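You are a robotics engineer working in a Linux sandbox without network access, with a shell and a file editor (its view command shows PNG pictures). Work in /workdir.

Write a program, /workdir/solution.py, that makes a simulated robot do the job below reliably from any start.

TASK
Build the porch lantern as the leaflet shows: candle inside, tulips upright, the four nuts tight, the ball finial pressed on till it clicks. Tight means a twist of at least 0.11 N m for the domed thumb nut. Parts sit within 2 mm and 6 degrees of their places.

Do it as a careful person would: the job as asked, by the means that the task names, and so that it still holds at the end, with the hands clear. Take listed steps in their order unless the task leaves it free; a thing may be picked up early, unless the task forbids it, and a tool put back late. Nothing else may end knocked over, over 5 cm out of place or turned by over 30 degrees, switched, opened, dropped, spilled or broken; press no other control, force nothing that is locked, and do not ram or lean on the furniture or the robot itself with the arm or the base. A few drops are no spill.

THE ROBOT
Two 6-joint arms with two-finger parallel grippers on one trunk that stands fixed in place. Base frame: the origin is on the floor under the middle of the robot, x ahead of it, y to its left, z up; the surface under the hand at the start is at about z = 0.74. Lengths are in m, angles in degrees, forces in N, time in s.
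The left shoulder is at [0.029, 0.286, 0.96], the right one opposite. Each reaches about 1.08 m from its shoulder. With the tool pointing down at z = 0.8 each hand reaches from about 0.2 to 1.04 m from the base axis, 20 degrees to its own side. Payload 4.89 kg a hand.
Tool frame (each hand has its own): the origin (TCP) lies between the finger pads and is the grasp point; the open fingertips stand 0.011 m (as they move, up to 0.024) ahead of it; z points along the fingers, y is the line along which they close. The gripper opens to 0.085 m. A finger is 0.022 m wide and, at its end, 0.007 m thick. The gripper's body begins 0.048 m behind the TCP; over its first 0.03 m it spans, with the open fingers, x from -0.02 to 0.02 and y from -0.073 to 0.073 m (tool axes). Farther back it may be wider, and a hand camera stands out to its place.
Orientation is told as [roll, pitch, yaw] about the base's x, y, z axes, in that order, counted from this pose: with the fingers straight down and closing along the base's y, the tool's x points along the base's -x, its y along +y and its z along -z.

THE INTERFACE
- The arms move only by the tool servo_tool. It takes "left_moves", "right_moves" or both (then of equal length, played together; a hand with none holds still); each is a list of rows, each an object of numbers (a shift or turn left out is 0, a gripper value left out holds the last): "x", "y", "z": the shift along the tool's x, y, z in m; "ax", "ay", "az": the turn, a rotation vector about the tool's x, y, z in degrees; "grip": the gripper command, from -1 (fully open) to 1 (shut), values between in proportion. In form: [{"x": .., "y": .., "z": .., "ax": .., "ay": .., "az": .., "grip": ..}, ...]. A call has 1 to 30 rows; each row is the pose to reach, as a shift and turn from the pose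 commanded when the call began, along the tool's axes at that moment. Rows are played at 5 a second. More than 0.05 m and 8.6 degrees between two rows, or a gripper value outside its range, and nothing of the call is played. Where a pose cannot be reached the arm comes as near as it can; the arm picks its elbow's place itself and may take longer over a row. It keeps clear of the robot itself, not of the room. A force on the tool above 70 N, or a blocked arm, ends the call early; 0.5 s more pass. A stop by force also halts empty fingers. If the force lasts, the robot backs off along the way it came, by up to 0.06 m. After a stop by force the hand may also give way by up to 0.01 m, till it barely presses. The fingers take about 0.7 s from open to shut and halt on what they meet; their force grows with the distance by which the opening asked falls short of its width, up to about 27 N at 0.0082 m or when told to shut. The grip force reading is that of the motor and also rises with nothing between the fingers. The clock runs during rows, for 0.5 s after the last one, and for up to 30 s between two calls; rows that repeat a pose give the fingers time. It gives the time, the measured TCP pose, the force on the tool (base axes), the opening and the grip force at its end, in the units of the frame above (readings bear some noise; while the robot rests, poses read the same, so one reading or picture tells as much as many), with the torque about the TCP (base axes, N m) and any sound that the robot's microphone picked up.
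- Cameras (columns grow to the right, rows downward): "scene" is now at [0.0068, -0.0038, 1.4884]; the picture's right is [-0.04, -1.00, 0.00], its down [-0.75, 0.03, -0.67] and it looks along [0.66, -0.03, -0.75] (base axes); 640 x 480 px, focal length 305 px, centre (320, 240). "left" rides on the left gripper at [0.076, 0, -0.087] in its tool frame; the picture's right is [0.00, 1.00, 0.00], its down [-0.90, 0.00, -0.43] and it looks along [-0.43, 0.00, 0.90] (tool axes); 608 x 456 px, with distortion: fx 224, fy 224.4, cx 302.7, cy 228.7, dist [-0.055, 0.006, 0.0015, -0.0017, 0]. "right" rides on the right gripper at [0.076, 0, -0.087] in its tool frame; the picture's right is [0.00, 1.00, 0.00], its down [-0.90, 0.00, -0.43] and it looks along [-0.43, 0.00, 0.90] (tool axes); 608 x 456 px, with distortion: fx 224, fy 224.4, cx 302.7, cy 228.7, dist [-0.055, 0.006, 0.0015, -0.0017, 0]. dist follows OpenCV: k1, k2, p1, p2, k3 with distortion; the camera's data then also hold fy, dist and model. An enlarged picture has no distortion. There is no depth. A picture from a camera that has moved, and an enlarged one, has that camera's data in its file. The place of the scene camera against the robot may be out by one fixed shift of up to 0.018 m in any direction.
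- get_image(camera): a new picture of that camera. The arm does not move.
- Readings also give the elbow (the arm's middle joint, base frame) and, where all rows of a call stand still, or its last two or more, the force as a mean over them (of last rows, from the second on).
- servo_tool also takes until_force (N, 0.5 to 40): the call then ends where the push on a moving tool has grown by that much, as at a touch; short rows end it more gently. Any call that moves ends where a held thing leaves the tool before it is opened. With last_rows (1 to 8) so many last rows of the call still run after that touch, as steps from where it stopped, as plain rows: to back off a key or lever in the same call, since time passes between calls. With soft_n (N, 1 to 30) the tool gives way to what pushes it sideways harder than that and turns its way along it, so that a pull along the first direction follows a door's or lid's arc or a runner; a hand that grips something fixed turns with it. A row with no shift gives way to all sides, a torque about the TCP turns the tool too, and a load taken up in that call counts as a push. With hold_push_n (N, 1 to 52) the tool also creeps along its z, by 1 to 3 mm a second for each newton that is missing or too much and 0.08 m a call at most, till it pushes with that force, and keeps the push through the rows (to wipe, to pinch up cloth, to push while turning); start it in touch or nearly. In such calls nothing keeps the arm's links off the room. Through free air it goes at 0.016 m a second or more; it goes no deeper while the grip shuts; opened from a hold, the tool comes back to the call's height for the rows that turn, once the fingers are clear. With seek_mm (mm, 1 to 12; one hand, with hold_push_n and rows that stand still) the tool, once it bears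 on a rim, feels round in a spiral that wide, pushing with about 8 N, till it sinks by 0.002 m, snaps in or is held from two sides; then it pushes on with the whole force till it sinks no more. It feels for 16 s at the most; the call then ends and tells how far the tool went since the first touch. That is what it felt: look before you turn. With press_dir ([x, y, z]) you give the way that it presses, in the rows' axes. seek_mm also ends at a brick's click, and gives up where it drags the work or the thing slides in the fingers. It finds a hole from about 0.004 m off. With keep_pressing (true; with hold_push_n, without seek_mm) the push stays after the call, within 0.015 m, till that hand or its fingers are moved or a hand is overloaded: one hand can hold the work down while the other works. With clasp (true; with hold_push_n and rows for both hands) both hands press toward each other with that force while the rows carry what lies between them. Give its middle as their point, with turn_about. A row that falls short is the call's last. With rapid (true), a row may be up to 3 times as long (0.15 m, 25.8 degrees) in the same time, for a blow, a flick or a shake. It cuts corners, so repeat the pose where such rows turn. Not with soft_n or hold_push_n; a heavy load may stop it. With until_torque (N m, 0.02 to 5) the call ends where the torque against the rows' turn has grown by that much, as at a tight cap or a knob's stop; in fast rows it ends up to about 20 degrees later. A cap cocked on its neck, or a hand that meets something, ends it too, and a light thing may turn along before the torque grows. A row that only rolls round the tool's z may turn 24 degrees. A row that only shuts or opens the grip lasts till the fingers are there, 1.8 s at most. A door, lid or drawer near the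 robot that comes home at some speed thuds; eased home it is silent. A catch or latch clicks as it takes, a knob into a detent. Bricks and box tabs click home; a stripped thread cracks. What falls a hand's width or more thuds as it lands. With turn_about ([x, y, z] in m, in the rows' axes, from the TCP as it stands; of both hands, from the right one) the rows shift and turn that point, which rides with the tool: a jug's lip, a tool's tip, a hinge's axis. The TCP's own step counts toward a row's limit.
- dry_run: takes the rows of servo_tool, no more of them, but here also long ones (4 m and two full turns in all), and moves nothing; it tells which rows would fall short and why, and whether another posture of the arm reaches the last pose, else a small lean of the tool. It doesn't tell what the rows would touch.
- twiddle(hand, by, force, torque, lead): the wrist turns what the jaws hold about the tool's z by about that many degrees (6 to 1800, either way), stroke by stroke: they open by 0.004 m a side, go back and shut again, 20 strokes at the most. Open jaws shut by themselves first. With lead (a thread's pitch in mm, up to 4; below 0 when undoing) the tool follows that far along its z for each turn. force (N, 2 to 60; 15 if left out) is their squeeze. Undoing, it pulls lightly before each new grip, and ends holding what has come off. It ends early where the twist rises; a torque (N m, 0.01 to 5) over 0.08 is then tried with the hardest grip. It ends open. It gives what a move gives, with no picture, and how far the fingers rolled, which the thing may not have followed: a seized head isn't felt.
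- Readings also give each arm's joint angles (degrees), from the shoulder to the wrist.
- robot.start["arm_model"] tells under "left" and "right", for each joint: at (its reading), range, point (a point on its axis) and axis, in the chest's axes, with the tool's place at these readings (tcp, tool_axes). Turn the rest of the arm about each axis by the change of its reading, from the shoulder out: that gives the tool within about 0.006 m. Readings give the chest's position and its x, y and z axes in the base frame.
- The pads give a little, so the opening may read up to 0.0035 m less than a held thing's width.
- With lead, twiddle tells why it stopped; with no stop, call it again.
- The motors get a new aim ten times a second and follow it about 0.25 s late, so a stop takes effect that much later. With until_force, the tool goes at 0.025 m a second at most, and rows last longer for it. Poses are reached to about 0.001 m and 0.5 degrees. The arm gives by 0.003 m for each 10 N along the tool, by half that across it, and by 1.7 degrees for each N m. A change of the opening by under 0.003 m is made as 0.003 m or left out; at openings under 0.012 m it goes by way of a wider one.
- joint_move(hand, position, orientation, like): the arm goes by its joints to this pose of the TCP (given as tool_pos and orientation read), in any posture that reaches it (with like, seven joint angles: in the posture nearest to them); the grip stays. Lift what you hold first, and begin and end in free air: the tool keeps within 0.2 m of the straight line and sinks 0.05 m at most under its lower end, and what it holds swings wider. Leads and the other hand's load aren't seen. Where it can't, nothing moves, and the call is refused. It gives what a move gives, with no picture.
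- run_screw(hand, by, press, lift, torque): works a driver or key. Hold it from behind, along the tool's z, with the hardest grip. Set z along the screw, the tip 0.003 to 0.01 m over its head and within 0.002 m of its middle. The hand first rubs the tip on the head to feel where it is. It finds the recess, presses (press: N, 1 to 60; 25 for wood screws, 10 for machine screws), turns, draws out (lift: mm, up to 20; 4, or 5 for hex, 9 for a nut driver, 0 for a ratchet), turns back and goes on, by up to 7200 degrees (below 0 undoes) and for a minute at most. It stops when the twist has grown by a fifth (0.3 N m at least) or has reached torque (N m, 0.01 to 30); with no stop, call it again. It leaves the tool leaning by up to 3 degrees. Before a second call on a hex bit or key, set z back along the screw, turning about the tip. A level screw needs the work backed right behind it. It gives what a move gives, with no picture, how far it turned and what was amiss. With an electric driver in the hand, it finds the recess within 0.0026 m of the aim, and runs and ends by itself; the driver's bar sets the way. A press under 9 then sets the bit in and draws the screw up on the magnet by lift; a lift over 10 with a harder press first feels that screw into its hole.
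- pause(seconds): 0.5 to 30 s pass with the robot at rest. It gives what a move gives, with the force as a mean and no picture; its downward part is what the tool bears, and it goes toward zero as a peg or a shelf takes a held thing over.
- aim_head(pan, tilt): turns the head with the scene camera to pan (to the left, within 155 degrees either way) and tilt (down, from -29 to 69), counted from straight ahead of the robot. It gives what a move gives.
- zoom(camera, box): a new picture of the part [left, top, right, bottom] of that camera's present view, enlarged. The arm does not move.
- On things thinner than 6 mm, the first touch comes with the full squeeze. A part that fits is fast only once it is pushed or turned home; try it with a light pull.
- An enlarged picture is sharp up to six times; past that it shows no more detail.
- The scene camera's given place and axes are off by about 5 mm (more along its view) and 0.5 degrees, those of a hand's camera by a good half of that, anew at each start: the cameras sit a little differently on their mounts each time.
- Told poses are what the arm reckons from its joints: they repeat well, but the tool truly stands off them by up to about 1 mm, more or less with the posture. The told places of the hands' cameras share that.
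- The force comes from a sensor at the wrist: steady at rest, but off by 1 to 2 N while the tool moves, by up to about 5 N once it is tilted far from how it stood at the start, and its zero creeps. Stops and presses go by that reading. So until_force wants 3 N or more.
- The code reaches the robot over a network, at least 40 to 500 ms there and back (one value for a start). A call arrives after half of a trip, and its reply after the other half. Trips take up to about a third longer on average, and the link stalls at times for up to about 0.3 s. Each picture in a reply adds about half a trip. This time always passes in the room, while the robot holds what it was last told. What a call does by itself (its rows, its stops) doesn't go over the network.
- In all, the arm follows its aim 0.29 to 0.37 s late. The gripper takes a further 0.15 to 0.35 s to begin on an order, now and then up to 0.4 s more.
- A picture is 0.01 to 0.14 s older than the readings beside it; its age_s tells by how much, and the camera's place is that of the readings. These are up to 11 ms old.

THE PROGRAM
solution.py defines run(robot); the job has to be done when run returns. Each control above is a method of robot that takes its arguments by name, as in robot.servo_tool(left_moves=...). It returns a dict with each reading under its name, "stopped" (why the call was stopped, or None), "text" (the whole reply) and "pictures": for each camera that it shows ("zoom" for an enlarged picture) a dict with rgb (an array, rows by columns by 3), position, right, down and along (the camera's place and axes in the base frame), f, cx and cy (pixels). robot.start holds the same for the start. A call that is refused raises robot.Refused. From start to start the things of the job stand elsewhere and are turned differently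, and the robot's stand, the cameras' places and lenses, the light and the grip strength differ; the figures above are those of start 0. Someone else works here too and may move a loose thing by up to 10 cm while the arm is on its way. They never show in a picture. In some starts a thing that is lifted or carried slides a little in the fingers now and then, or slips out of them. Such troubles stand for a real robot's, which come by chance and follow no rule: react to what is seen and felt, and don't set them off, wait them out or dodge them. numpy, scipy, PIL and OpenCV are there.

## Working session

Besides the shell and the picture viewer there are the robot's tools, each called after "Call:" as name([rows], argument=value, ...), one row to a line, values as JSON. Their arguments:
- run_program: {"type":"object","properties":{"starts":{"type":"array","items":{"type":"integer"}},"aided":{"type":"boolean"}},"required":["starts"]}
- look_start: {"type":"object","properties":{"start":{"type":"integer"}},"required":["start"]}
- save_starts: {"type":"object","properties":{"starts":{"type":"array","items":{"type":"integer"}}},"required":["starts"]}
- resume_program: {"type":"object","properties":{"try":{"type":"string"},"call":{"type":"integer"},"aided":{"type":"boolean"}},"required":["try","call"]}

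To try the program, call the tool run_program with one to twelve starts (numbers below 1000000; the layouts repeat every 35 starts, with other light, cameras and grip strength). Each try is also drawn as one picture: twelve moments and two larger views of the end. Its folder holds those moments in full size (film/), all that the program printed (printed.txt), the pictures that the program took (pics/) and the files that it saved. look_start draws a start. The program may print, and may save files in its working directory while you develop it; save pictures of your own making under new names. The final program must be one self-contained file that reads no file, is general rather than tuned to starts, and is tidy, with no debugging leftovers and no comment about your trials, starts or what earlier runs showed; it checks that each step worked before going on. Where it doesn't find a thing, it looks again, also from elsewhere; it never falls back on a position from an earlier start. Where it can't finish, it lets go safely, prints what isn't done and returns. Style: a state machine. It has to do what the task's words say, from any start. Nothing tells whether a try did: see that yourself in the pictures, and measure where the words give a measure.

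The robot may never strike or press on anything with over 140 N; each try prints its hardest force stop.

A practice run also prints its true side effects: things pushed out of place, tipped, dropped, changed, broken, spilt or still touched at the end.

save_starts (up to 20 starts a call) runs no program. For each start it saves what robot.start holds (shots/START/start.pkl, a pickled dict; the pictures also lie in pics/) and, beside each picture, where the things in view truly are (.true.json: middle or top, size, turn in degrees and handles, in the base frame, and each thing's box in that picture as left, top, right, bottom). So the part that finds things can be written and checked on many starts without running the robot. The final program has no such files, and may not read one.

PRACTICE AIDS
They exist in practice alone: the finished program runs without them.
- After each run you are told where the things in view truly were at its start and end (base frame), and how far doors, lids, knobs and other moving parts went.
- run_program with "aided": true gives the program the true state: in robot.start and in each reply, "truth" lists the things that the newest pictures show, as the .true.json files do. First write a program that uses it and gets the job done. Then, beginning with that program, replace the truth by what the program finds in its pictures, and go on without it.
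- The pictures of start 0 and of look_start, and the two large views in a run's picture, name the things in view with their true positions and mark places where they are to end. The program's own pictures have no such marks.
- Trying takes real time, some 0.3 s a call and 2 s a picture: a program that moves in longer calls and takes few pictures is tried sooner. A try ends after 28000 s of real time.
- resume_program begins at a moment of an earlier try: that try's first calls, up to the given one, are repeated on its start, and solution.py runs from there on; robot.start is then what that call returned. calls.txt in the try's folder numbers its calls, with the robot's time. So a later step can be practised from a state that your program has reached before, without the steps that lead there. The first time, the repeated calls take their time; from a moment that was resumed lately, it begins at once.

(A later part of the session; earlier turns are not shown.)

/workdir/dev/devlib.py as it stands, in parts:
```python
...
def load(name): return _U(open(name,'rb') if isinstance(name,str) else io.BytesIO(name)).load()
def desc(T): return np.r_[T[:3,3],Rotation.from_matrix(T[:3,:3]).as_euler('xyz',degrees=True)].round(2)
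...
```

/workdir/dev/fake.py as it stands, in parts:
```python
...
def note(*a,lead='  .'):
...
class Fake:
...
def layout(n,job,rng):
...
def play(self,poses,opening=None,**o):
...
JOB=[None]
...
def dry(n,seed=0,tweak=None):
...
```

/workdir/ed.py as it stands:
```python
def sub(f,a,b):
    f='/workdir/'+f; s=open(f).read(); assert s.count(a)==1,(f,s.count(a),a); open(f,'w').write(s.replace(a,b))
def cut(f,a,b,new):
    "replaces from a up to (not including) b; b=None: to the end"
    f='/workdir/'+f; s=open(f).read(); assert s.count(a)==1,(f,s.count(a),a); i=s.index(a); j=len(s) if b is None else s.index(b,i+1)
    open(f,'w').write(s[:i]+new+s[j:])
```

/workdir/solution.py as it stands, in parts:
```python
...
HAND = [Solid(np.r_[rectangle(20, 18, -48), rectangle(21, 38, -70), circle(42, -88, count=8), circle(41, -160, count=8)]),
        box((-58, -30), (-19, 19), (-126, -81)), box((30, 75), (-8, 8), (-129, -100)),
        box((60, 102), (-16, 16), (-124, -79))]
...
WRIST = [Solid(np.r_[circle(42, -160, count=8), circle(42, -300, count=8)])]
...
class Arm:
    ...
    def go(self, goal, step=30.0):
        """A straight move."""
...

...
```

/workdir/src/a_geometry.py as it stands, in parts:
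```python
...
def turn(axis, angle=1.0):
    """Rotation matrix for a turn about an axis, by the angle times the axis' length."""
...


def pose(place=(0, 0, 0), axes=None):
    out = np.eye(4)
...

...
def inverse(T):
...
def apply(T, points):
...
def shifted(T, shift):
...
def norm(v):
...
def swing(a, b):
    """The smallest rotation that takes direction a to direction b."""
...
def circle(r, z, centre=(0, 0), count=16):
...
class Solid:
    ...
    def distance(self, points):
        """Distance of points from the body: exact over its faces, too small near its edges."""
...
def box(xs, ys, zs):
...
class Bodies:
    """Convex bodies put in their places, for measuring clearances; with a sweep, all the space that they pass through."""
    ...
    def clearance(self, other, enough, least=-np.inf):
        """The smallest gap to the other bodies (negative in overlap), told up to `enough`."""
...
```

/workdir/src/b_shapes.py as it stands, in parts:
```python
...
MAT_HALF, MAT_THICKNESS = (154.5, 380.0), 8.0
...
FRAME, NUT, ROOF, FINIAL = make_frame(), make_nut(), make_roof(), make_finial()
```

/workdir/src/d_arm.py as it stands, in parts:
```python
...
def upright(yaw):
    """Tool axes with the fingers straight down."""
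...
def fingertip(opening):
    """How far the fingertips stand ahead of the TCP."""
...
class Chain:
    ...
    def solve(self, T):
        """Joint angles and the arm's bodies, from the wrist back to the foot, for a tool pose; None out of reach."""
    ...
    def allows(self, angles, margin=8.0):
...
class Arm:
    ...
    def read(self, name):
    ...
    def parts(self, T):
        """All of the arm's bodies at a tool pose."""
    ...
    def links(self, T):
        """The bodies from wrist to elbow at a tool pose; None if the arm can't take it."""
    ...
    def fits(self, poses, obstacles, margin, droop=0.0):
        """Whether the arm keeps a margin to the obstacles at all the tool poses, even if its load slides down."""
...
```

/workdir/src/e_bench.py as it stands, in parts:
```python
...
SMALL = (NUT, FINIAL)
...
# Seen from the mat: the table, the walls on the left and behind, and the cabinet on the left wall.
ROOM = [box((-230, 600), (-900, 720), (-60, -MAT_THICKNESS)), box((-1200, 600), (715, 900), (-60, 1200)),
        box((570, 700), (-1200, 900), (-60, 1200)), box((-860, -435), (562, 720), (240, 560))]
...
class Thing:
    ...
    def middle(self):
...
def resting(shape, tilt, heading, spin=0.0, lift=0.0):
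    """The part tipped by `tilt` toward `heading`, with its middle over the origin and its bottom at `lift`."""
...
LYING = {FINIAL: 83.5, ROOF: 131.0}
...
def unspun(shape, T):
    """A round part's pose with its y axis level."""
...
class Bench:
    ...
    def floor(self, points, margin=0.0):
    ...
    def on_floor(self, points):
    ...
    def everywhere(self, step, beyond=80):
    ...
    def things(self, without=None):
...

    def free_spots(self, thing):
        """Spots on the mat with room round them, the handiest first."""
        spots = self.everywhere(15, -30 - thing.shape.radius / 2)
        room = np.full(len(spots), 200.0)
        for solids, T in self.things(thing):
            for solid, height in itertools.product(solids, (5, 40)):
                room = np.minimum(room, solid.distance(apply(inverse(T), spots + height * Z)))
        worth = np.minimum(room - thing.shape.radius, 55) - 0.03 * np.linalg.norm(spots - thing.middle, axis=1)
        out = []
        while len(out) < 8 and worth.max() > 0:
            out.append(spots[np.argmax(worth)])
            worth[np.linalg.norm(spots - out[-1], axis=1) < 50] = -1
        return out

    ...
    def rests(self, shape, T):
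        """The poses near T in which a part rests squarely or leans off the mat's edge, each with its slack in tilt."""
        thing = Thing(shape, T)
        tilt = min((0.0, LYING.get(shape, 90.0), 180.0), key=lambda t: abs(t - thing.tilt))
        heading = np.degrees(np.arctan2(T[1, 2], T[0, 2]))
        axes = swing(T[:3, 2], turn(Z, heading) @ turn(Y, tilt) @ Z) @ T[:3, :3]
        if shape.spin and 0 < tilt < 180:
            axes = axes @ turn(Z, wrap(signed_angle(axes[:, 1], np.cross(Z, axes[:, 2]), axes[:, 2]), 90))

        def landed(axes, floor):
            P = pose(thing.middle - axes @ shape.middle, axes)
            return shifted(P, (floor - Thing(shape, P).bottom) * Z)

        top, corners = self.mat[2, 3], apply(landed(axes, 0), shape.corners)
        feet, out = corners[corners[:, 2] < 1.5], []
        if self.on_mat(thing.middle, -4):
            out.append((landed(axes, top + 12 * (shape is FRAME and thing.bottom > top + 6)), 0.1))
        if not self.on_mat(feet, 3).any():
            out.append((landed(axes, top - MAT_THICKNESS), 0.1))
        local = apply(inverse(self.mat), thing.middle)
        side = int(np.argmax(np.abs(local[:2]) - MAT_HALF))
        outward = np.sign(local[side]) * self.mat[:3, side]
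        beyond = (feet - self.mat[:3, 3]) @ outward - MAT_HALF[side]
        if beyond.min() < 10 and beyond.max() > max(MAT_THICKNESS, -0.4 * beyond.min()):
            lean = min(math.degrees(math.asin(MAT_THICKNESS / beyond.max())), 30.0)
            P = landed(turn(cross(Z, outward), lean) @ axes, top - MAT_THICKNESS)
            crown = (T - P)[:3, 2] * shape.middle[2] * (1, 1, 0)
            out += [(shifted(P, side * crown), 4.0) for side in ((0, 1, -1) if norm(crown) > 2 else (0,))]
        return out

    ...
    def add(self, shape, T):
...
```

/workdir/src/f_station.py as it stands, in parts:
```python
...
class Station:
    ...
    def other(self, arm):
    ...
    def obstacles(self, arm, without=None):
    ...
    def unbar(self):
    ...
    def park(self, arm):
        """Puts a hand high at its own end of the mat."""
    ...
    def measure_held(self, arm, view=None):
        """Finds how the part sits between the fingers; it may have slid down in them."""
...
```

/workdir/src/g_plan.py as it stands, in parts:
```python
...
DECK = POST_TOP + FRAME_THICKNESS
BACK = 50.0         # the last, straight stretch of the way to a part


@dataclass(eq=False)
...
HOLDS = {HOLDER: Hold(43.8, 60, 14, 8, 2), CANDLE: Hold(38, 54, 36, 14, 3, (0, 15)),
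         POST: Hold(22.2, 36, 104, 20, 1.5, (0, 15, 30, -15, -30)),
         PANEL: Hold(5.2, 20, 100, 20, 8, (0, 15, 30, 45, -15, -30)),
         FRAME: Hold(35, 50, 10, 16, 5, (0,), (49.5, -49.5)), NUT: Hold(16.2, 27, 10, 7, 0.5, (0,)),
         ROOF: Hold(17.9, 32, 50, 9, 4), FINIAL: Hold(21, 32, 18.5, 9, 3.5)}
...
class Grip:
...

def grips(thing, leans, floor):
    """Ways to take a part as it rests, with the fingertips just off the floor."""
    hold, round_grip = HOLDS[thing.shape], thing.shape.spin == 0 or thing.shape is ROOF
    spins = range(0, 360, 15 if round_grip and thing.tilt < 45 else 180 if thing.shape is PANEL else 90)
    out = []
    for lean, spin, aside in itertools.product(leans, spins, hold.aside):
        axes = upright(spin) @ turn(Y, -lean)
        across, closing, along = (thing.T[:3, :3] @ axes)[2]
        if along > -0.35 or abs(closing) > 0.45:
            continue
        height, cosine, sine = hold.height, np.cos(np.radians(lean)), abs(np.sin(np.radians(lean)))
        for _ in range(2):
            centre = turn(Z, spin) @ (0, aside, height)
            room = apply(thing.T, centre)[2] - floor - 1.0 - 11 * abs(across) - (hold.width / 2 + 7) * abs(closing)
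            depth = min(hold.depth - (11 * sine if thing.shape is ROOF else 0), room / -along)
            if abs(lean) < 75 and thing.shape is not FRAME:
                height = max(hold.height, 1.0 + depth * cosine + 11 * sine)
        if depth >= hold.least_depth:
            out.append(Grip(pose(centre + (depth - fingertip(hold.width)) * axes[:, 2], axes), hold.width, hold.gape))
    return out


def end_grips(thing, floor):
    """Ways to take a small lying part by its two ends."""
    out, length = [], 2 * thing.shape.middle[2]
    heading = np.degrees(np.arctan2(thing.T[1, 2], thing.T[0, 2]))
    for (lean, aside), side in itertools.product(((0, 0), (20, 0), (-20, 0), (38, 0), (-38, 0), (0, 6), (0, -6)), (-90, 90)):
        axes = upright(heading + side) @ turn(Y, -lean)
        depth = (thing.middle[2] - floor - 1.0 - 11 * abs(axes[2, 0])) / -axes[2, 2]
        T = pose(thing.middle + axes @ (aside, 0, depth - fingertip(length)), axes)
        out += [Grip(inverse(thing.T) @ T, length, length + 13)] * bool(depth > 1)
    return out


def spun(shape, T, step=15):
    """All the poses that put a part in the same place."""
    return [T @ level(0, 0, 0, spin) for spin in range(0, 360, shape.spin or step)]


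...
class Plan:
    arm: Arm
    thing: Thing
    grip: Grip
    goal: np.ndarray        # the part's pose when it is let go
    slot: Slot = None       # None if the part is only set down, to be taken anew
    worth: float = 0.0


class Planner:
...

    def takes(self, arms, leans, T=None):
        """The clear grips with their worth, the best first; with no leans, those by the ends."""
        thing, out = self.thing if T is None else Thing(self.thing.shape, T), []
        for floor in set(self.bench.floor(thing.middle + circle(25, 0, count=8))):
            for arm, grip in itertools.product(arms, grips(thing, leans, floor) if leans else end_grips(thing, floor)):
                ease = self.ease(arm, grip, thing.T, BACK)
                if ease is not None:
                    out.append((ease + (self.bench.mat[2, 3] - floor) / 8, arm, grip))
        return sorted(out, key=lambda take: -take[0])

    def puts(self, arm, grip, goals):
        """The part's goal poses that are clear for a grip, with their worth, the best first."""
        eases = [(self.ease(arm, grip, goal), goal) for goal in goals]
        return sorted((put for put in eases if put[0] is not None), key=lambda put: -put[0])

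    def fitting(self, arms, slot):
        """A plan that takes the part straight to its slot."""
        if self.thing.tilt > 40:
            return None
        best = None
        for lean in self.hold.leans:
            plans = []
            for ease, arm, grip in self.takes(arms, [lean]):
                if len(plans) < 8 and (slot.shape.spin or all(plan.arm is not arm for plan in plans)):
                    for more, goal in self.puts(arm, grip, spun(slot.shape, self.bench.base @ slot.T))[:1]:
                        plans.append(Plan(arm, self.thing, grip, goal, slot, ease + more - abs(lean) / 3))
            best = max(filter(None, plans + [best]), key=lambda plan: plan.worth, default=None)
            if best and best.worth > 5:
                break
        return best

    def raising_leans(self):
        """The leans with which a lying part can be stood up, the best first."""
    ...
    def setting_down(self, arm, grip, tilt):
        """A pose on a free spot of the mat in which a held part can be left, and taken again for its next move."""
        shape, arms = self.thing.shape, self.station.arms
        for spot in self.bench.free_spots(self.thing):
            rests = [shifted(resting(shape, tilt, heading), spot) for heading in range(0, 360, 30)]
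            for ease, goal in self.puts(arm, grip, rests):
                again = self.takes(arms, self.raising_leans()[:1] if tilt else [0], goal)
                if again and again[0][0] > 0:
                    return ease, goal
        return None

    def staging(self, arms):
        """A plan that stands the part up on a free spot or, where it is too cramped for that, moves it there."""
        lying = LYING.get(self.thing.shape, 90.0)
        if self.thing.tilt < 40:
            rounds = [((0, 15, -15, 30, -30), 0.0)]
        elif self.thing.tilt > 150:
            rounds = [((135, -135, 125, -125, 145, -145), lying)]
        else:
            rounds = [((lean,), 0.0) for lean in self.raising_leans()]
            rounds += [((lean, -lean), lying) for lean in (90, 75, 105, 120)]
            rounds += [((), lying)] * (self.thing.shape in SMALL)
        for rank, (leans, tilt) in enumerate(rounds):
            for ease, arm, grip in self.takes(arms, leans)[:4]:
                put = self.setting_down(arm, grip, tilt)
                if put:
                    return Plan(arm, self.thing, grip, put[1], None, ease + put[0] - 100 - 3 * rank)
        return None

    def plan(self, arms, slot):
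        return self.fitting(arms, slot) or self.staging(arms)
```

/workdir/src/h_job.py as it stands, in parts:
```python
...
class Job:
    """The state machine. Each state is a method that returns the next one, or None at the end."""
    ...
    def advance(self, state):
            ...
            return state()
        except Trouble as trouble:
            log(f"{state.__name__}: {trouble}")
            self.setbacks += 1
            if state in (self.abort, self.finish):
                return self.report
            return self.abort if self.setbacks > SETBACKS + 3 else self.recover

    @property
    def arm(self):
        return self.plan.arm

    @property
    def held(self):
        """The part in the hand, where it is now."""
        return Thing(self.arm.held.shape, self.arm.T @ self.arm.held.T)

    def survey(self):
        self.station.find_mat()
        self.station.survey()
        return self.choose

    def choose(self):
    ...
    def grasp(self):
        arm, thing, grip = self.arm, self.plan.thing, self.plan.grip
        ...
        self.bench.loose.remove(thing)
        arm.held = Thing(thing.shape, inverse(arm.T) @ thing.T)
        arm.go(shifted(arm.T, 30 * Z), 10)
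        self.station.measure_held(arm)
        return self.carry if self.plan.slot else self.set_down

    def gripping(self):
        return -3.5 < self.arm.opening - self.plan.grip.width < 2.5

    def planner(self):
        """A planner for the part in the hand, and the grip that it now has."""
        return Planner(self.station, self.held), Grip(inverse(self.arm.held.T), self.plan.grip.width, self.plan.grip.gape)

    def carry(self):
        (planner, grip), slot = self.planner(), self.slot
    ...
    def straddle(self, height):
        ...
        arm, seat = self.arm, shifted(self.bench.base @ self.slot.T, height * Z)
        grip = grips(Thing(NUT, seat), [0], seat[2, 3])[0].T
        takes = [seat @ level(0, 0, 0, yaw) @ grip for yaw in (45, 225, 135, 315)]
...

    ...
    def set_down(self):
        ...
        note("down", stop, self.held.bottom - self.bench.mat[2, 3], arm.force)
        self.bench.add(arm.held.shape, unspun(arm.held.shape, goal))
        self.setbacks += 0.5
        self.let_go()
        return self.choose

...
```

```bash
cd /workdir && python3 - <<'E'
from ed import *
f='src/g_plan.py'
sub(f,'''def grips(thing, leans, floor):
    """Ways to take a part as it rests, with the fingertips just off the floor."""''','''def grips(thing, leans, floor, shallow=False):
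    """Ways to take a part as it rests, with the fingertips just off the floor; shallow ones are too weak to carry it."""''')
sub(f,"        if depth >= hold.least_depth:","        if depth >= (SHALLOWEST if shallow else hold.least_depth):")
sub(f,"def end_grips(thing, floor):","def end_grips(thing, floor, shallow):")
sub(f,'''        out += [Grip(inverse(thing.T) @ T, length, length + 13)] * bool(depth > 1)
''','''        if depth >= (SHALLOWEST if shallow else 2.0):
            out.append(Grip(inverse(thing.T) @ T, length, length + 13))
''')
sub(f,'''BACK = 50.0         # the last, straight stretch of the way to a part
''','''BACK = 50.0         # the last, straight stretch of the way to a part
SHALLOWEST = -1.5   # how far past a part's middle the fingertips have to reach, to draw it along
''')
sub(f,'''    slot: Slot = None       # None if the part is only set down, to be taken anew
    worth: float = 0.0
''','''    slot: Slot = None       # None if the part is only moved, to be taken anew
    worth: float = 0.0
    drawn: bool = False     # whether it stays on the bench all the way
''')
sub(f,"    def takes(self, arms, leans, T=None):","    def takes(self, arms, leans, T=None, shallow=False):")
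sub(f,'''            for arm, grip in itertools.product(arms, grips(thing, leans, floor) if leans else end_grips(thing, floor)):
''','''            ways = grips(thing, leans, floor, shallow) if leans else end_grips(thing, floor, shallow)
            for arm, grip in itertools.product(arms, ways):
''')
sub(f,'''    def plan(self, arms, slot):
        return self.fitting(arms, slot) or self.staging(arms)''','''    def drawing(self, arms):
        """A plan that draws a small lying part away from whatever keeps the fingers from getting round it."""
        thing, bench = self.thing, self.bench
        if thing.shape not in SMALL:
            return None
        shifts = np.concatenate([circle(distance, 0) for distance in (20, 35)])
        shifts = shifts[np.argsort(-bench.room_at(thing.middle + shifts, thing))][:10]
        body = lambda sweep: Bodies([(thing.shape.solids, thing.T)], sweep).clearance(self.things, 1.0)
        takes = self.takes(arms, (90, -90), shallow=True) + self.takes(arms, (), shallow=True)
        for shift, (ease, arm, grip) in itertools.product(shifts, takes):
            goal, hand = shifted(thing.T, shift), Bodies(arm.hand(thing.T @ grip.T, grip.width), shift)
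            level_way = np.ptp(bench.floor(thing.middle + np.outer(np.linspace(0, 1, 8), shift))) == 0
            if level_way and body(shift) > body(None) - 1 and hand.clearance(self.things, 0.5) >= 0.5 \\
                    and hand.clearance(self.room, 0.2) >= 0.2 and self.puts(arm, grip, [goal]):
                return Plan(arm, thing, grip, goal, None, ease - 200, True)
        return None

    def plan(self, arms, slot):
        return self.fitting(arms, slot) or self.staging(arms) or self.drawing(arms)''')
f='src/e_bench.py'
sub(f,'''        spots = self.everywhere(15, -30 - thing.shape.radius / 2)
        room = np.full(len(spots), 200.0)
        for solids, T in self.things(thing):
            for solid, height in itertools.product(solids, (5, 40)):
                room = np.minimum(room, solid.distance(apply(inverse(T), spots + height * Z)))
        worth = np.minimum(room - thing.shape.radius, 55) - 0.03 * np.linalg.norm(spots - thing.middle, axis=1)
''','''        spots = self.everywhere(15, -30 - thing.shape.radius / 2)
        room = self.room_at(spots, thing, False) - thing.shape.radius
        worth = np.minimum(room, 55) - 0.03 * np.linalg.norm(spots - thing.middle, axis=1)
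''')
sub(f,'''    def free_spots(self, thing):''','''    def room_at(self, spots, thing, edges=True):
        """How far spots are from all other things and, if asked, from the mat's and the table's edges."""
        spots, room = self.on_floor(spots), np.full(len(spots), 200.0)
        for solids, T in self.things(thing):
            for solid, height in itertools.product(solids, (5, 40)):
                room = np.minimum(room, solid.distance(apply(inverse(T), spots + height * Z)))
        local = apply(inverse(self.mat), spots)[:, :2]
        brink = np.minimum(np.abs((np.abs(local) - MAT_HALF).max(axis=1)), local[:, 0] - TABLE_FRONT)
        return np.minimum(room, brink) if edges else room

    def free_spots(self, thing):''')
sub(f,"ROOM = [box((-230, 600),","TABLE_FRONT = -230.0\nROOM = [box((TABLE_FRONT, 600),")
f='src/h_job.py'
sub(f,'''        arm.held = Thing(thing.shape, inverse(arm.T) @ thing.T)
        arm.go(shifted(arm.T, 30 * Z), 10)
        self.station.measure_held(arm)
        return self.carry if self.plan.slot else self.set_down
''','''        arm.held = Thing(thing.shape, inverse(arm.T) @ thing.T)
        return self.draw if self.plan.drawn else self.lift

    def draw(self):
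        """Draws the gripped part along the bench, to where there is more room round it."""
        self.arm.go(shifted(self.arm.T, (self.plan.goal - self.held.T)[:3, 3] * (1, 1, 0) + 0.5 * Z), 4)
        return self.leave

    def lift(self):
        self.arm.go(shifted(self.arm.T, 30 * Z), 10)
        self.station.measure_held(self.arm)
        return self.carry if self.plan.slot else self.set_down
''')
sub(f,'''        self.bench.add(arm.held.shape, unspun(arm.held.shape, goal))
        self.setbacks += 0.5
''','''        return self.leave

    def leave(self):
        shape = self.arm.held.shape
        self.bench.add(shape, unspun(shape, self.plan.goal))
        self.setbacks += 0.5
''')
E
cd dev; export OMP_NUM_THREADS=1 OPENBLAS_NUM_THREADS=1; (timeout 570 python3 fake.py 4 1 2 3 6 9 10 12 > /tmp/a.txt 2>&1 & timeout 570 python3 fake.py 14 15 16 18 19 23 24 > /tmp/b.txt 2>&1; wait; cat /tmp/a.txt /tmp/b.txt | cut -c1-300)
```

```text
4 | 0 | base | [552. -43.  80.] | rows | 4054 | grasps | 26 | 25s | # the lantern is built
1 | 0 | base | [575.  30.  91.] | rows | 3810 | grasps | 25 | 22s | # the lantern is built
2 | 0 | base | [388. -53. -19.] | rows | 4069 | grasps | 27 | 26s | # the lantern is built
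3 | 0 | base | [474.  73. -89.] | rows | 2994 | grasps | 19 | 21s | # choose: no way to take a nut | # choose: no way to take a nut | # choose: no way to take a nut | # choose: no way to take a nut | # choose: no way to take a nut | # choose: no way to take a nut | # not done: nut, roof, finial
6 | 0 | base | [535.  60. -90.] | rows | 3717 | grasps | 24 | 27s | # the lantern is built
9 | 0 | base | [485. 110. -90.] | rows | 2906 | grasps | 18 | 20s | # choose: no way to take a nut | # choose: no way to take a nut | # choose: no way to take a nut | # choose: no way to take a nut | # choose: no way to take a nut | # choose: no way to take a nut | # not done: nut, roof, finial
10 | 0 | base | [412. -35. -14.] | rows | 2892 | grasps | 17 | 23s | # choose: no way to take a nut | # choose: no way to take a nut | # choose: no way to take a nut | # choose: no way to take a nut | # choose: no way to take a nut | # choose: no way to take a nut | # not done: nut, roof, finial
12 | 0 | base | [470.  88. -92.] | rows | 3693 | grasps | 25 | 26s | # the lantern is built
14 | 0 | base | [ 427.  -18. -100.] | rows | 4142 | grasps | 27 | 26s | # the lantern is built
15 | 0 | base | [509.  84. -81.] | rows | 3046 | grasps | 19 | 18s | # choose: no way to take a nut | # choose: no way to take a nut | # choose: no way to take a nut | # choose: no way to take a nut | # choose: no way to take a nut | # choose: no way to take a nut | # not done: nut, roof, finial
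16 | 0 | base | [452.  73. 148.] | rows | 3005 | grasps | 18 | 18s | # choose: no way to take a nut | # choose: no way to take a nut | # choose: no way to take a nut | # choose: no way to take a nut | # choose: no way to take a nut | # choose: no way to take a nut | # not done: nut, roof, finial
18 | 0 | base | [614. 121. -78.] | rows | 3961 | grasps | 27 | 25s | # the lantern is built
19 | 0 | base | [410.  65.  90.] | rows | 2981 | grasps | 18 | 23s | # choose: no way to take a nut | # choose: no way to take a nut | # choose: no way to take a nut | # choose: no way to take a nut | # choose: no way to take a nut | # choose: no way to take a nut | # not done: nut, roof, finial
23 | 0 | base | [361.  52. -80.] | rows | 2893 | grasps | 17 | 32s | # choose: no way to take a nut | # choose: no way to take a nut | # choose: no way to take a nut | # choose: no way to take a nut | # choose: no way to take a nut | # choose: no way to take a nut | # not done: nut, roof, finial
24 | 0 | base | [ 442.   38. -112.] | rows | 3224 | grasps | 20 | 26s | # choose: no way to take a nut | # choose: no way to take a nut | # choose: no way to take a nut | # choose: no way to take a nut | # choose: no way to take a nut | # choose: no way to take a nut | # not done: nut, roof, finial
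```

```bash
cd /workdir/dev; export OMP_NUM_THREADS=1 OPENBLAS_NUM_THREADS=1; cat > u4.py <<'E'
exec(open('/workdir/dev/fake.py').read().split("if __name__")[0])
import warnings; warnings.simplefilter('ignore')
for n in map(int,sys.argv[1:]):
    r=Fake(n); job=Job(r); layout(n,job,np.random.default_rng(0)); b=job.bench; S=job.station; b.surveyed=True
    for a in S.arms: JOB[0]=job; S.park(a)
    print(n,'mat',desc(b.mat).round(),[desc(a.home)[:3].round() for a in S.arms])
    for x in range(160,-221,-20):
        row=''
        for arm in S.arms:
            room=Bodies(b.room()); other=Bodies(S.other(arm).parts(S.other(arm).home))
            for y in range(440,-441,-20):
                c='.'
                for h in (27,190):
                    T=pose(apply(b.mat,(x,y,h)),upright(0)); s=arm.chain.solve(T); l=arm.links(T)
                    if s is None: c='R'
                    elif not arm.chain.allows(s[0]): c='L'
                    elif l is None: c='S'
                    elif Bodies(l+[(WRIST,T)]).clearance(room,16)<16: c='w' if h>100 else 'W'
                    elif Bodies(l+[(WRIST,T)]).clearance(other,16)<16: c='O'
                    if c!='.': break
                row+=c
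            row+='  '
        print(f'{x:5d}',row)
E
python3 u4.py 23 10 9; python3 - <<'E'
import json,glob,numpy as np
P=[]
for s in range(25):
    T={(t['name'],tuple(t['centre'])):t for c in ('scene','left','right') for t in json.load(open(f'/workdir/shots/{s}/pics/000_{c}.true.json'))['things']}.values()
    fr=[t for t in T if 'frame' in t['name']][0]; o=np.array(fr['centre'][:2])*1000-(75,295)
    P+=[(s,t['name'].split()[-1],*(np.array(t['centre'][:2])*1000-o).round(),*(np.array(t['centre'][:2])*1000).round()) for t in T if t['name'].split()[-1] in('nut','finial','holder','candle','roof')]
for p in sorted(P,key=lambda p:p[4]):
    if p[4]<340 : print(*p,end=' | ')
print(); a=np.array([p[2:4] for p in P]); print(a.min(0),a.max(0))
E
```

```text
23 mat [395.  60. 749.   0.   0.  -0.] [array([ 480.,  510., 1079.]), array([ 480., -390., 1079.])]
  160 .........................................RRRR  RRRRRRRRR....................................  
  140 .......................................OOOOOR  RRRRRRRRR....................................  
  120 .......................................OOOOOR  RRRRRRRR.....................................  
  100 ......................................OOOOOOO  RRRRRRRR.....................................  
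   80 ......................................OOOOOOO  RRRRROR......................................  
   60 ......................................OOOOOOO  RRRRRRR......................................  
   40 .......................................OOOOOO  RRRRRR.......................................  
   20 ........................................OOOOO  RRRRRR.......................................  
    0 .........................................OOOO  RRRRR........................................  
  -20 .........................................OOOO  RRRRR........................................  
  -40 ....L.....................................OOO  RRRR.........................................  
  -60 LLLLLLLLLL................................OOO  RRRR.OOO.................................LLLL  
  -80 LLLLLLLLLLLL.................................  RRROOOOOO..............................LLLLLL  
 -100 LLLLLLLLLLLLL..............................O.  RROOOOOOOOO...........................LLLLLLL  
 -120 RRRRRRRRRLLLLLL..........................OOOO  RROOOOOOOOOOOO......................LLLLLLRRR  
 -140 RRRRRRRRRRRLLLLL.......................OOOOOO  RROOOOOOOOOOOOO....................LLLLLRRRRR  
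 -160 RRRRRRRRRRRRLLLL...................OOOOOOOOOO  ROOOOOOOOOOOOOO....................LLLLRRRRRR  
 -180 RRRRRRRRRRRRRLLLL..................OOOOOOOOOO  ROOOOOOOOOOOOOOO..................LLLLRRRRRRR  
 -200 RRRRRRRRRRRRRRLLLL................OOOOOOOOOOO  ROOOOOOOOOOOOOOO.................LLLLRRRRRRRR  
 -220 RRRRRRRRRRRRRRLLLLww..............OOOOOOOOOOO  ROOOOOOOOOOOOOOOO................LLLRRRRRRRRR  
10 mat [393. -52. 749.   0.   0.  -1.] [array([ 480.,  398., 1079.]), array([ 480., -502., 1079.])]
  160 ....................................RRRRRRRRR  RRRR.........................................  
  140 .....................................RRRRRRRR  RROOO........................................  
  120 .....................................RRRRRRRR  ROOOOO.......................................  
  100 ......................................RRRRRRR  ROOOOOO......................................  
   80 ......................................RORRRRR  OOOOOOO......................................  
   60 .......................................RORRRR  OOOOOOO......................................  
   40 .......................................RORRRR  OOOOOO.......................................  
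   20 ........................................RRRRR  OOOOO........................................  
    0 ........................................RRRRR  OOOO.........................................  
  -20 .........................................RRRR  OOOO.........................................  
  -40 ..........w...........................OO.RRRR  OOO...................................LLLLLLL  
  -60 LLLL.....www.........................OOOOORRR  OOO................................LLLLLLLLLL  
  -80 LLLLLL..wwwww......................OOOOOOOORR  O................................LLLLLLLLLLLL  
 -100 LLLLLLLLwwwwww...................OOOOOOOOOOOR  .OOO............................LLLLLLLRRRRLL  
 -120 RRLLLLLLLwwwww.................OOOOOOOOOOOOOR  OOOOOO.........................LLLLLRRRRRRRRR  
 -140 RRRRRLLLLLwwwww................OOOOOOOOOOOOOR  OOOOOOOO......................LLLLRRRRRRRRRRR  
 -160 RRRRRRLLLLLwwwww..............OOOOOOOOOOOOOOR  OOOOOOOOOO...................LLLLRRRRRRRRRRRR  
 -180 RRRRRRRLLLLLwwww..............OOOOOOOOOOOOOOR  OOOOOOOOOOO.................LLLLRRRRRRRRRRRRR  
 -200 RRRRRRRRLLLLwwww.............OOOOOOOOOOOOOOOO  OOOOOOOOOOO.................LLLLRRRRRRRRRRRRR  
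 -220 RRRRRRRRRLLLLwwww............OOOOOOOOOOOOOOOO  OOOOOOOOOOOO...............LLLLRRRRRRRRRRRRRR  
9 mat [445. 110. 749.   0.   0.  -0.] [array([ 480.,  560., 1079.]), array([ 480., -340., 1079.])]
  160 ..........................................RRR  RRRRRRRRRRRRRR...............................  
  140 ..........................................ORR  RRRRRRRRRRRRR................................  
  120 .........................................OOOO  RRRRRRRRRRRR.................................  
  100 ........................................OOOOO  RRRRRRRRRRRR.................................  
   80 .......................................OOOOOO  RRRRRRRRRRR..................................  
   60 ......................................OOOOOOO  RRRRRRRRRR...................................  
   40 ......................................OOOOOOO  RRRRRRRRRR...................................  
   20 ......................................OOOOOOO  RRRRRRRRR....................................  
    0 .......................................OOOOOO  RRRRRRRRR....................................  
  -20 .......................................OOOOOO  RRRRRRRR.....................................  
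  -40 .........................................OOOO  RRRRRRRR.....................................  
  -60 .........................................OOOO  RRRRRRRR.....................................  
  -80 ..........................................OOO  RRRRRRRO.....................................  
 -100 ...LLLLLLLL...............................OOO  RRRRRROOOO...................................  
 -120 LLLLLLLLLLLLL..............................OO  RRRRROOOOOOO..............................LLL  
 -140 LLLLLLLLLLLLLLL..............................  RRRRROOOOOOOOO...........................LLLL  
 -160 LLLLRRRRRRLLLLLLL............................  RRRROOOOOOOOOOOO.......................LLLLLL  
 -180 LLRRRRRRRRRRLLLLLL..........................O  RRRROOOOOOOOOOOO......................LLLLLLR  
 -200 RRRRRRRRRRRRRRLLLL........................OOO  RRRROOOOOOOOOOOOO....................LLLLLRRR  
 -220 RRRRRRRRRRRRRRRLLLL.....................OOOOO  RRRROOOOOOOOOOOOOO...................LLLLRRRR  
19 candle -178.0 -138.0 217.0 -78.0 | 13 nut -152.0 254.0 246.0 203.0 | 23 nut -148.0 90.0 247.0 150.0 | 10 candle -149.0 -54.0 249.0 -107.0 | 23 candle -145.0 -273.0 250.0 -213.0 | 10 nut -141.0 137.0 257.0 84.0 | 19 nut -126.0 116.0 269.0 176.0 | 13 candle -120.0 -216.0 278.0 -267.0 | 16 candle -100.0 -289.0 278.0 -214.0 | 13 nut -116.0 89.0 282.0 38.0 | 2 candle -156.0 -199.0 289.0 -242.0 | 2 nut -149.0 315.0 296.0 272.0 | 3 nut -134.0 15.0 296.0 88.0 | 10 nut -100.0 253.0 298.0 200.0 | 19 nut -97.0 312.0 298.0 372.0 | 23 nut -97.0 206.0 298.0 266.0 | 3 nut -131.0 188.0 299.0 261.0 | 3 candle -130.0 -129.0 300.0 -56.0 | 24 candle -147.0 -190.0 304.0 -153.0 | 9 nut -137.0 -17.0 308.0 93.0 | 16 nut -64.0 -226.0 314.0 -151.0 | 24 nut -132.0 168.0 319.0 205.0 | 24 nut -129.0 -63.0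 322.0 -26.0 | 16 nut -49.0 179.0 329.0 254.0 | 9 candle -112.0 58.0 333.0 168.0 | 24 nut -117.0 295.0 334.0 332.0 | 10 holder -63.0 -296.0 335.0 -349.0 | 14 nut -150.0 159.0 335.0 152.0 | 8 nut -152.0 279.0 337.0 228.0 | 
[-178. -395.] [183. 371.]
```

```bash
cd /workdir/dev; export OMP_NUM_THREADS=1 OPENBLAS_NUM_THREADS=1; cat > u5.py <<'E'
exec(open('/workdir/dev/fake.py').read().split("if __name__")[0])
import warnings; warnings.simplefilter('ignore')
for n in map(int,sys.argv[1:]):
    r=Fake(n); job=Job(r); layout(n,job,np.random.default_rng(0)); b=job.bench; S=job.station; b.surveyed=True
    room=Bodies(b.room()); L,R=S.arms; print(n,desc(b.mat).round())
    tests=[]
    for x in range(160,-181,-40):
        for y in range(380,60,-40):
            Ts=[pose(apply(b.mat,(x,y,h)),upright(0)) for h in (27,190)]
            if all(R.links(T) for T in Ts): tests.append(Bodies([k for T in Ts for k in R.links(T)+[(WRIST+HAND,T)]]))
    res=[]
    for x,aside,h in itertools.product((300,400,480,560,640,720),(350,450,520),(330,450,570,690)):
        H=pose((x,b.mat[1,3]+aside,749+h),upright(0))
        if not L.fits([H],room,40): continue
        o=Bodies(L.parts(H)); res.append((sum(t.clearance(o,16,16)<16 for t in tests),x,aside,h))
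    print(len(tests),sorted(res)[:14],[r for r in res if r[1:]==(480,450,330)])
E
python3 u5.py 23 10 9 22 5
```

```text
23 [395.  60. 749.   0.   0.  -0.]
59 [(np.int64(14), 400, 350, 570), (np.int64(14), 400, 350, 690), (np.int64(14), 480, 350, 570), (np.int64(14), 480, 350, 690), (np.int64(14), 560, 350, 570), (np.int64(14), 640, 350, 330), (np.int64(15), 640, 350, 450), (np.int64(16), 560, 350, 450), (np.int64(16), 560, 450, 330), (np.int64(16), 560, 450, 450), (np.int64(16), 560, 450, 570), (np.int64(16), 640, 350, 570), (np.int64(16), 640, 450, 330), (np.int64(16), 640, 450, 450)] [(np.int64(17), 480, 450, 330)]
10 [393. -52. 749.   0.   0.  -1.]
71 [(np.int64(1), 400, 350, 570), (np.int64(1), 480, 350, 570), (np.int64(2), 300, 350, 570), (np.int64(2), 300, 350, 690), (np.int64(3), 400, 350, 690), (np.int64(3), 480, 350, 690), (np.int64(3), 560, 350, 570), (np.int64(4), 640, 350, 450), (np.int64(7), 640, 350, 570), (np.int64(7), 640, 450, 330), (np.int64(7), 640, 450, 450), (np.int64(7), 640, 450, 570), (np.int64(8), 400, 450, 570), (np.int64(8), 400, 450, 690)] [(np.int64(15), 480, 450, 330)]
9 [445. 110. 749.   0.   0.  -0.]
41 [(np.int64(6), 560, 350, 330), (np.int64(6), 560, 350, 450), (np.int64(6), 560, 350, 570), (np.int64(7), 480, 350, 570), (np.int64(7), 640, 350, 330), (np.int64(7), 640, 350, 450), (np.int64(8), 480, 350, 690), (np.int64(8), 640, 350, 570), (np.int64(9), 480, 350, 450), (np.int64(10), 400, 350, 570), (np.int64(10), 400, 350, 690), (np.int64(10), 480, 350, 330), (np.int64(10), 560, 450, 330), (np.int64(10), 560, 450, 450)] [(np.int64(12), 480, 450, 330)]
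22 [595. -40. 749.   0.   0.  -0.]
54 [(0, 300, 350, 570), (0, 300, 350, 690), (0, 300, 450, 450), (0, 300, 450, 570), (0, 300, 450, 690), (0, 300, 520, 570), (0, 300, 520, 690), (0, 400, 350, 570), (0, 400, 350, 690), (0, 400, 450, 570), (0, 400, 450, 690), (0, 400, 520, 450), (0, 400, 520, 570), (0, 400, 520, 690)] []
5 [696.  50. 749.   0.   0.  -1.]
19 [(0, 300, 350, 330), (0, 300, 350, 450), (0, 300, 350, 570), (0, 300, 350, 690), (0, 300, 450, 330), (0, 300, 450, 450), (0, 300, 450, 570), (0, 300, 450, 690), (0, 300, 520, 690), (0, 400, 350, 330), (0, 400, 350, 450), (0, 400, 350, 570), (0, 400, 350, 690), (0, 400, 450, 450)] []
```

```bash
cd /workdir/dev; export OMP_NUM_THREADS=1 OPENBLAS_NUM_THREADS=1; cat > u6.py <<'E'
exec(open('/workdir/dev/fake.py').read().split("if __name__")[0])
import warnings; warnings.simplefilter('ignore')
def built(n,shape):
    r=Fake(n); job=JOB[0]=Job(r); layout(n,job,np.random.default_rng(0)); b=job.bench; S=job.station; b.surveyed=True
    for a in S.arms: S.park(a)
    while job.steps[0][0].shape is not shape:
        for sl in job.steps.pop(0): b.fitted.append(Thing(sl.shape,sl.T)); b.loose.remove([t for t in b.loose if t.shape is sl.shape][0])
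    b.loose=[t for t in b.loose if t.shape is not shape]
    return job
def trial(job,shape,T):
    b=job.bench; LINES.clear(); keep_f=list(b.fitted); keep_s=[list(s) for s in job.steps]; keep_l=list(b.loose); b.add(shape,T)
    state=job.choose; job.setbacks=0; g=0; job.plan=None
    while state and len(b.fitted)==len(keep_f) and job.setbacks<5:
        g+=state.__name__=='grasp'; note(state.__name__); state=job.advance(state)
    ok=len(b.fitted)>len(keep_f); b.fitted=keep_f; job.steps=keep_s; b.loose=keep_l; b.lost=[]; job.station.unbar()
    for a in job.station.arms: a.held=None; a.play.__self__.readings[a.side+'_tool_pos']=a.home[:3,3]/1000; a.readings[a.side+'_orientation']=[0,0,0]
    return ok,g,[l for l in LINES if l.startswith('#') and 'fitted' not in l][:1]
if __name__=='__main__':
  shape=globals()[sys.argv[1]]; box_=eval(sys.argv[2]); N=int(sys.argv[3])
  for n in map(int,sys.argv[4:]):
    job=built(n,shape); b=job.bench; rng=np.random.default_rng(n); res=[]; t0=time.time()
    while len(res)<N:
        q=np.array((rng.uniform(*box_[0]),rng.uniform(*box_[1]),0)); p=apply(b.mat,q); p[2]=b.floor(p); h=rng.uniform(0,360)
        P=shifted(resting(shape,LYING.get(shape,90) if shape in SMALL or os.environ.get('LIE') else 0,h),p)
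        if Bodies([(shape.solids,P)]).clearance(Bodies(b.things()),30)<float(os.environ.get('ROOM',10)) or Bodies([(shape.solids,P)]).clearance(Bodies(b.room()),1)<-0.5: continue
        res.append(trial(job,shape,P))
        if not res[-1][0] or res[-1][2]: print('   ',n,q[:2].round(),p.round(),round(h),res[-1],flush=True)
    print(n,'ok',sum(r[0] for r in res),'of',N,'grasps',np.mean([r[1] for r in res]),f'{time.time()-t0:.0f}s',flush=True)
E
(timeout 570 python3 u6.py NUT "(-170,-60),(100,371)" 16 23 10 9 > /tmp/a.txt 2>&1 & timeout 570 python3 u6.py NUT "(-170,-60),(100,371)" 16 19 16 3 > /tmp/b.txt 2>&1; wait; cat /tmp/a.txt /tmp/b.txt | cut -c1-300)
```

```text
23 ok 16 of 16 grasps 2.4375 66s
10 ok 16 of 16 grasps 2.4375 46s
    9 [-169.  325.] [276. 435. 741.] 354 (False, 0, ['# choose: no way to take a nut'])
9 ok 15 of 16 grasps 2.375 58s
    19 [-102.  217.] [293. 277. 749.] 159 (True, 3, ['# locate: no clear way for the right arm'])
    19 [-85. 246.] [310. 306. 749.] 166 (True, 3, ['# locate: no clear way for the right arm'])
    19 [-166.  239.] [229. 299. 741.] 35 (False, 0, ['# choose: no way to take a nut'])
    19 [-91. 219.] [304. 279. 749.] 181 (True, 3, ['# locate: no clear way for the right arm'])
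19 ok 15 of 16 grasps 2.5 80s
    16 [-169.  356.] [207. 422. 741.] 139 (False, 0, ['# choose: no way to take a nut'])
16 ok 15 of 16 grasps 2.1875 69s
3 ok 16 of 16 grasps 2.5625 68s
```

```bash
cd /workdir && python3 - <<'E'
from ed import *
f='src/g_plan.py'
sub(f,'''def grips(thing, leans, floor, shallow=False):
    """Ways to take a part as it rests, with the fingertips just off the floor; shallow ones are too weak to carry it."""''','''def grips(thing, floor, leans):
    """Ways to take a part as it rests, with the fingertips just off the floor."""''')
sub(f,"        if depth >= (SHALLOWEST if shallow else hold.least_depth):","        if depth >= hold.least_depth:")
sub(f,"def end_grips(thing, floor, shallow):","def end_grips(thing, floor):")
sub(f,"        if depth >= (SHALLOWEST if shallow else 2.0):","        if depth >= 2.0:")
sub(f,'''SHALLOWEST = -1.5   # how far past a part's middle the fingertips have to reach, to draw it along
''','')
sub(f,'''    heading = np.degrees(np.arctan2(thing.T[1, 2], thing.T[0, 2]))
    for (lean, aside)''','''    for (lean, aside)''')
sub(f,"axes = upright(heading + side) @ turn(Y, -lean)\n        depth = (thing.middle[2]","axes = upright(thing.heading + side) @ turn(Y, -lean)\n        depth = (thing.middle[2]")
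sub(f,'''def spun(shape''','''def nips(thing, floor):
    """Ways to catch a small lying part with the very ends of the fingers: too weak to carry it, enough to draw it along."""
    out, hold = [], HOLDS[thing.shape]
    for side, lean in itertools.product((0, 90, 180, 270), (0, 18, -18, 33, -33)):
        point, width = (thing.middle, 2 * thing.shape.middle[2]) if side % 180 else (apply(thing.T, hold.height * Z), hold.width)
        axes = upright(thing.heading + side) @ turn(Y, lean)
        corner = axes @ (-9.5 * np.sign(round(axes[2, 0], 3)), 0, fingertip(width))
        T = pose((*point[:2], floor + 1.0 + 1.5 * abs(axes[2, 0])) - corner, axes)
        out.append(Grip(inverse(thing.T) @ T, width, width + 11))
    return out


def spun(shape''')
cut(f,"    def takes(self, arms","    def puts(",'''    def takes(self, arms, ways, *leans, at=None):
        """Those of the ways to grip the part that are clear, with their worth, the best first."""
        thing, out = self.thing if at is None else Thing(self.thing.shape, at), []
        for floor in set(self.bench.floor(thing.middle + circle(25, 0, count=8))):
            for arm, grip in itertools.product(arms, ways(thing, floor, *leans)):
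                ease = self.ease(arm, grip, thing.T, BACK)
                if ease is not None:
                    out.append((ease + (self.bench.mat[2, 3] - floor) / 8, arm, grip))
        return sorted(out, key=lambda take: -take[0])

''')
sub(f,"def grips(thing, floor, leans):","def grips(thing, floor, *leans):")
sub(f,"self.takes(arms, [lean])","self.takes(arms, grips, lean)")
sub(f,"again = self.takes(arms, self.raising_leans()[:1] if tilt else [0], goal)","again = self.takes(arms, grips, self.raising_leans()[0] if tilt else 0, at=goal)")
sub(f,"for ease, arm, grip in self.takes(arms, leans)[:4]:","for ease, arm, grip in self.takes(arms, grips if leans else end_grips, *leans)[:4]:")
sub(f,'''        takes = self.takes(arms, (90, -90), shallow=True) + self.takes(arms, (), shallow=True)
        for shift, (ease, arm, grip) in itertools.product(shifts, takes):''','''        for shift, (ease, arm, grip) in itertools.product(shifts, self.takes(arms, nips)):''')
sub('src/h_job.py',"grips(Thing(NUT, seat), [0], seat[2, 3])","grips(Thing(NUT, seat), seat[2, 3], 0)")
f='src/e_bench.py'
sub(f,'''    @property
    def bottom(self):''','''    @property
    def heading(self):
        """Which way it is tilted."""
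        return math.degrees(math.atan2(self.T[1, 2], self.T[0, 2]))

    @property
    def bottom(self):''')
sub(f,'''        heading = np.degrees(np.arctan2(T[1, 2], T[0, 2]))
        axes = swing(T[:3, 2], turn(Z, heading) @''','''        axes = swing(T[:3, 2], turn(Z, thing.heading) @''')
E
cd dev; export OMP_NUM_THREADS=1 OPENBLAS_NUM_THREADS=1;(timeout 570 python3 u6.py NUT "(-185,-160),(0,371)" 10 23 10 9 > /tmp/a.txt 2>&1 & timeout 570 python3 fake.py 3 9 10 15 16 19 23 24 > /tmp/b.txt 2>&1; wait; cat /tmp/a.txt /tmp/b.txt | cut -c1-200)
```

```text
    23 [-179.  232.] [216. 291. 741.] 275 (False, 10, [])
23 ok 9 of 10 grasps 4.3 90s
    10 [-168.  312.] [230. 263. 741.] 153 (False, 3, ['# locate: no clear way for the right arm'])
10 ok 9 of 10 grasps 3.1 98s
    9 [-166.  266.] [279. 375. 741.] 330 (True, 4, ['# locate: no clear way for the left arm'])
9 ok 10 of 10 grasps 3.4 71s
3 | 0 | base | [474.  73. -89.] | rows | 3899 | grasps | 26 | 51s | # the lantern is built
9 | 0 | base | [485. 110. -90.] | rows | 3915 | grasps | 26 | 47s | # the lantern is built
10 | 0 | base | [412. -35. -14.] | rows | 3716 | grasps | 24 | 48s | # the lantern is built
15 | 0 | base | [509.  84. -81.] | rows | 3994 | grasps | 27 | 43s | # the lantern is built
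16 | 0 | base | [452.  73. 148.] | rows | 3034 | grasps | 19 | 44s |   . FELL SHORT False [ 200.48  324.73  796.99 -180.    -33.   -167.91] [ 480.    522.18 1079.    180.      0.  | # locate: no clear
19 | 0 | base | [410.  65.  90.] | rows | 3920 | grasps | 25 | 44s | # the lantern is built
23 | 0 | base | [361.  52. -80.] | rows | 3819 | grasps | 24 | 55s | # the lantern is built
24 | 0 | base | [ 442.   38. -112.] | rows | 4194 | grasps | 27 | 47s | # the lantern is built
```

```bash
cd /workdir/dev; export OMP_NUM_THREADS=1 OPENBLAS_NUM_THREADS=1; cat > u7.py <<'E'
exec(open('/workdir/dev/fake.py').read().split("if __name__")[0])
import warnings; warnings.simplefilter('ignore')
def why(arm,T,obst,m=14):
    s=arm.chain.solve(T)
    if s is None: return 'unreach'
    if not arm.chain.allows(s[0]): return f'limits {s[0].round()}'
    l=arm.links(T)
    if l is None: return f'self {s[0].round()}'
    return f'{s[0].round()} hand {Bodies(arm.hand(T,arm.opening)).clearance(obst,50):.0f} links {[round(Bodies([k]).clearance(obst,50)) for k in l]}'
job=dry(16); S=job.station
print(*[l[:150] for l in LINES[-75:-45]],sep='\n')
arm=S.arms[0]; ob=S.obstacles(arm)
for h in range(0,400,30): print(h,why(arm,shifted(arm.T,h*Z),ob))
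print(why(arm,arm.home,ob))
E
python3 u7.py | cut -c1-200
```

```text
16 | 0 | base | [452.  73. 148.] | rows | 3034 | grasps | 19 | 42s |   . FELL SHORT False [ 200.48  324.73  796.99 -180.    -33.   -167.91] [ 480.    522.18 1079.    180.      0.  | # locate: no clear
  . align 0.0 1.7726567701759733e-15 38.80000000000001
 [2915] insert nut left
  . lower True 6.0 [0. 0. 0.] [0. 0. 0.]
 [2932] run_down nut left
  . before 
 [2932] release nut left
 [2941] check nut left
 [2941] tighten nut left
 [2967] release nut left
 [2973] check nut left
# fitted a nut
 [2973] choose nut left
 [2973] locate nut left
  . plan stage [ -27.39   -0.     15.34 -180.     57.   -180.  ] [ 214.62  338.87  776.49 -180.    -33.   -167.91] -190.90687302453384
 [2997] grasp nut left
  . grasp 0.1 16.2 16.2 [0. 0. 0.] [ 0.  0.  0. -0.  0.  0.]
 [3021] draw nut left
 [3028] leave nut left
 [3034] choose nut left
 [3034] locate nut right
  . FELL SHORT False [ 200.48  324.73  796.99 -180.    -33.   -167.91] [ 480.    522.18 1079.    180.      0.    180.  ]
# locate: no clear way for the left arm
 [3034] recover nut right
  . FELL SHORT False [ 200.48  324.73  796.99 -180.    -33.   -167.91] [ 279.    326.55 1039.   -180.      0.   -178.02]
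  . FELL SHORT False [ 200.48  324.73  796.99 -180.    -33.   -167.91] [ 267.86  354.14 1039.   -180.      0.   -138.02]
  . FELL SHORT False [ 200.48  324.73  796.99 -180.    -33.   -167.91] [ 269.79  298.25 1039.   -180.      0.    141.98]
  . FELL SHORT False [ 200.48  324.73  796.99 -180.    -33.   -167.91] [ 480.    522.18 1079.    180.      0.    180.  ]
# recover: no clear way for the left arm
 [3034] recover nut 
 [3034] choose nut 
0 self [-15.  -8. 154. 113.  91.  -2.]
30 self [-15. -15. 152. 104.  91.  -2.]
60 self [-15. -20. 149.  96.  91.  -2.]
90 self [-15. -25. 146.  88.  91.  -2.]
120 [-15. -28. 142.  81.  91.  -2.] hand 50 links [50, 50, 50, 50]
150 [-15. -30. 138.  75.  91.  -2.] hand 50 links [50, 50, 50, 50]
180 [-15. -32. 135.  70.  91.  -2.] hand 50 links [50, 50, 50, 50]
210 [-15. -33. 130.  65.  91.  -2.] hand 50 links [50, 50, 50, 50]
240 [-15. -33. 126.  60.  91.  -2.] hand 50 links [50, 50, 50, 50]
270 [-15. -33. 122.  56.  91.  -2.] hand 50 links [50, 50, 50, 50]
300 [-15. -33. 117.  52.  91.  -2.] hand 50 links [50, 50, 50, 50]
330 [-15. -32. 113.  47.  91.  -2.] hand 50 links [50, 50, 50, 50]
360 [-15. -31. 108.  43.  91.  -2.] hand 50 links [50, 50, 50, 50]
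390 [-15. -30. 103.  40.  91.  -2.] hand 50 links [50, 50, 50, 50]
[-32. -10. 109.  98.  90. -32.] hand 50 links [50, 50, 50, 50]
```

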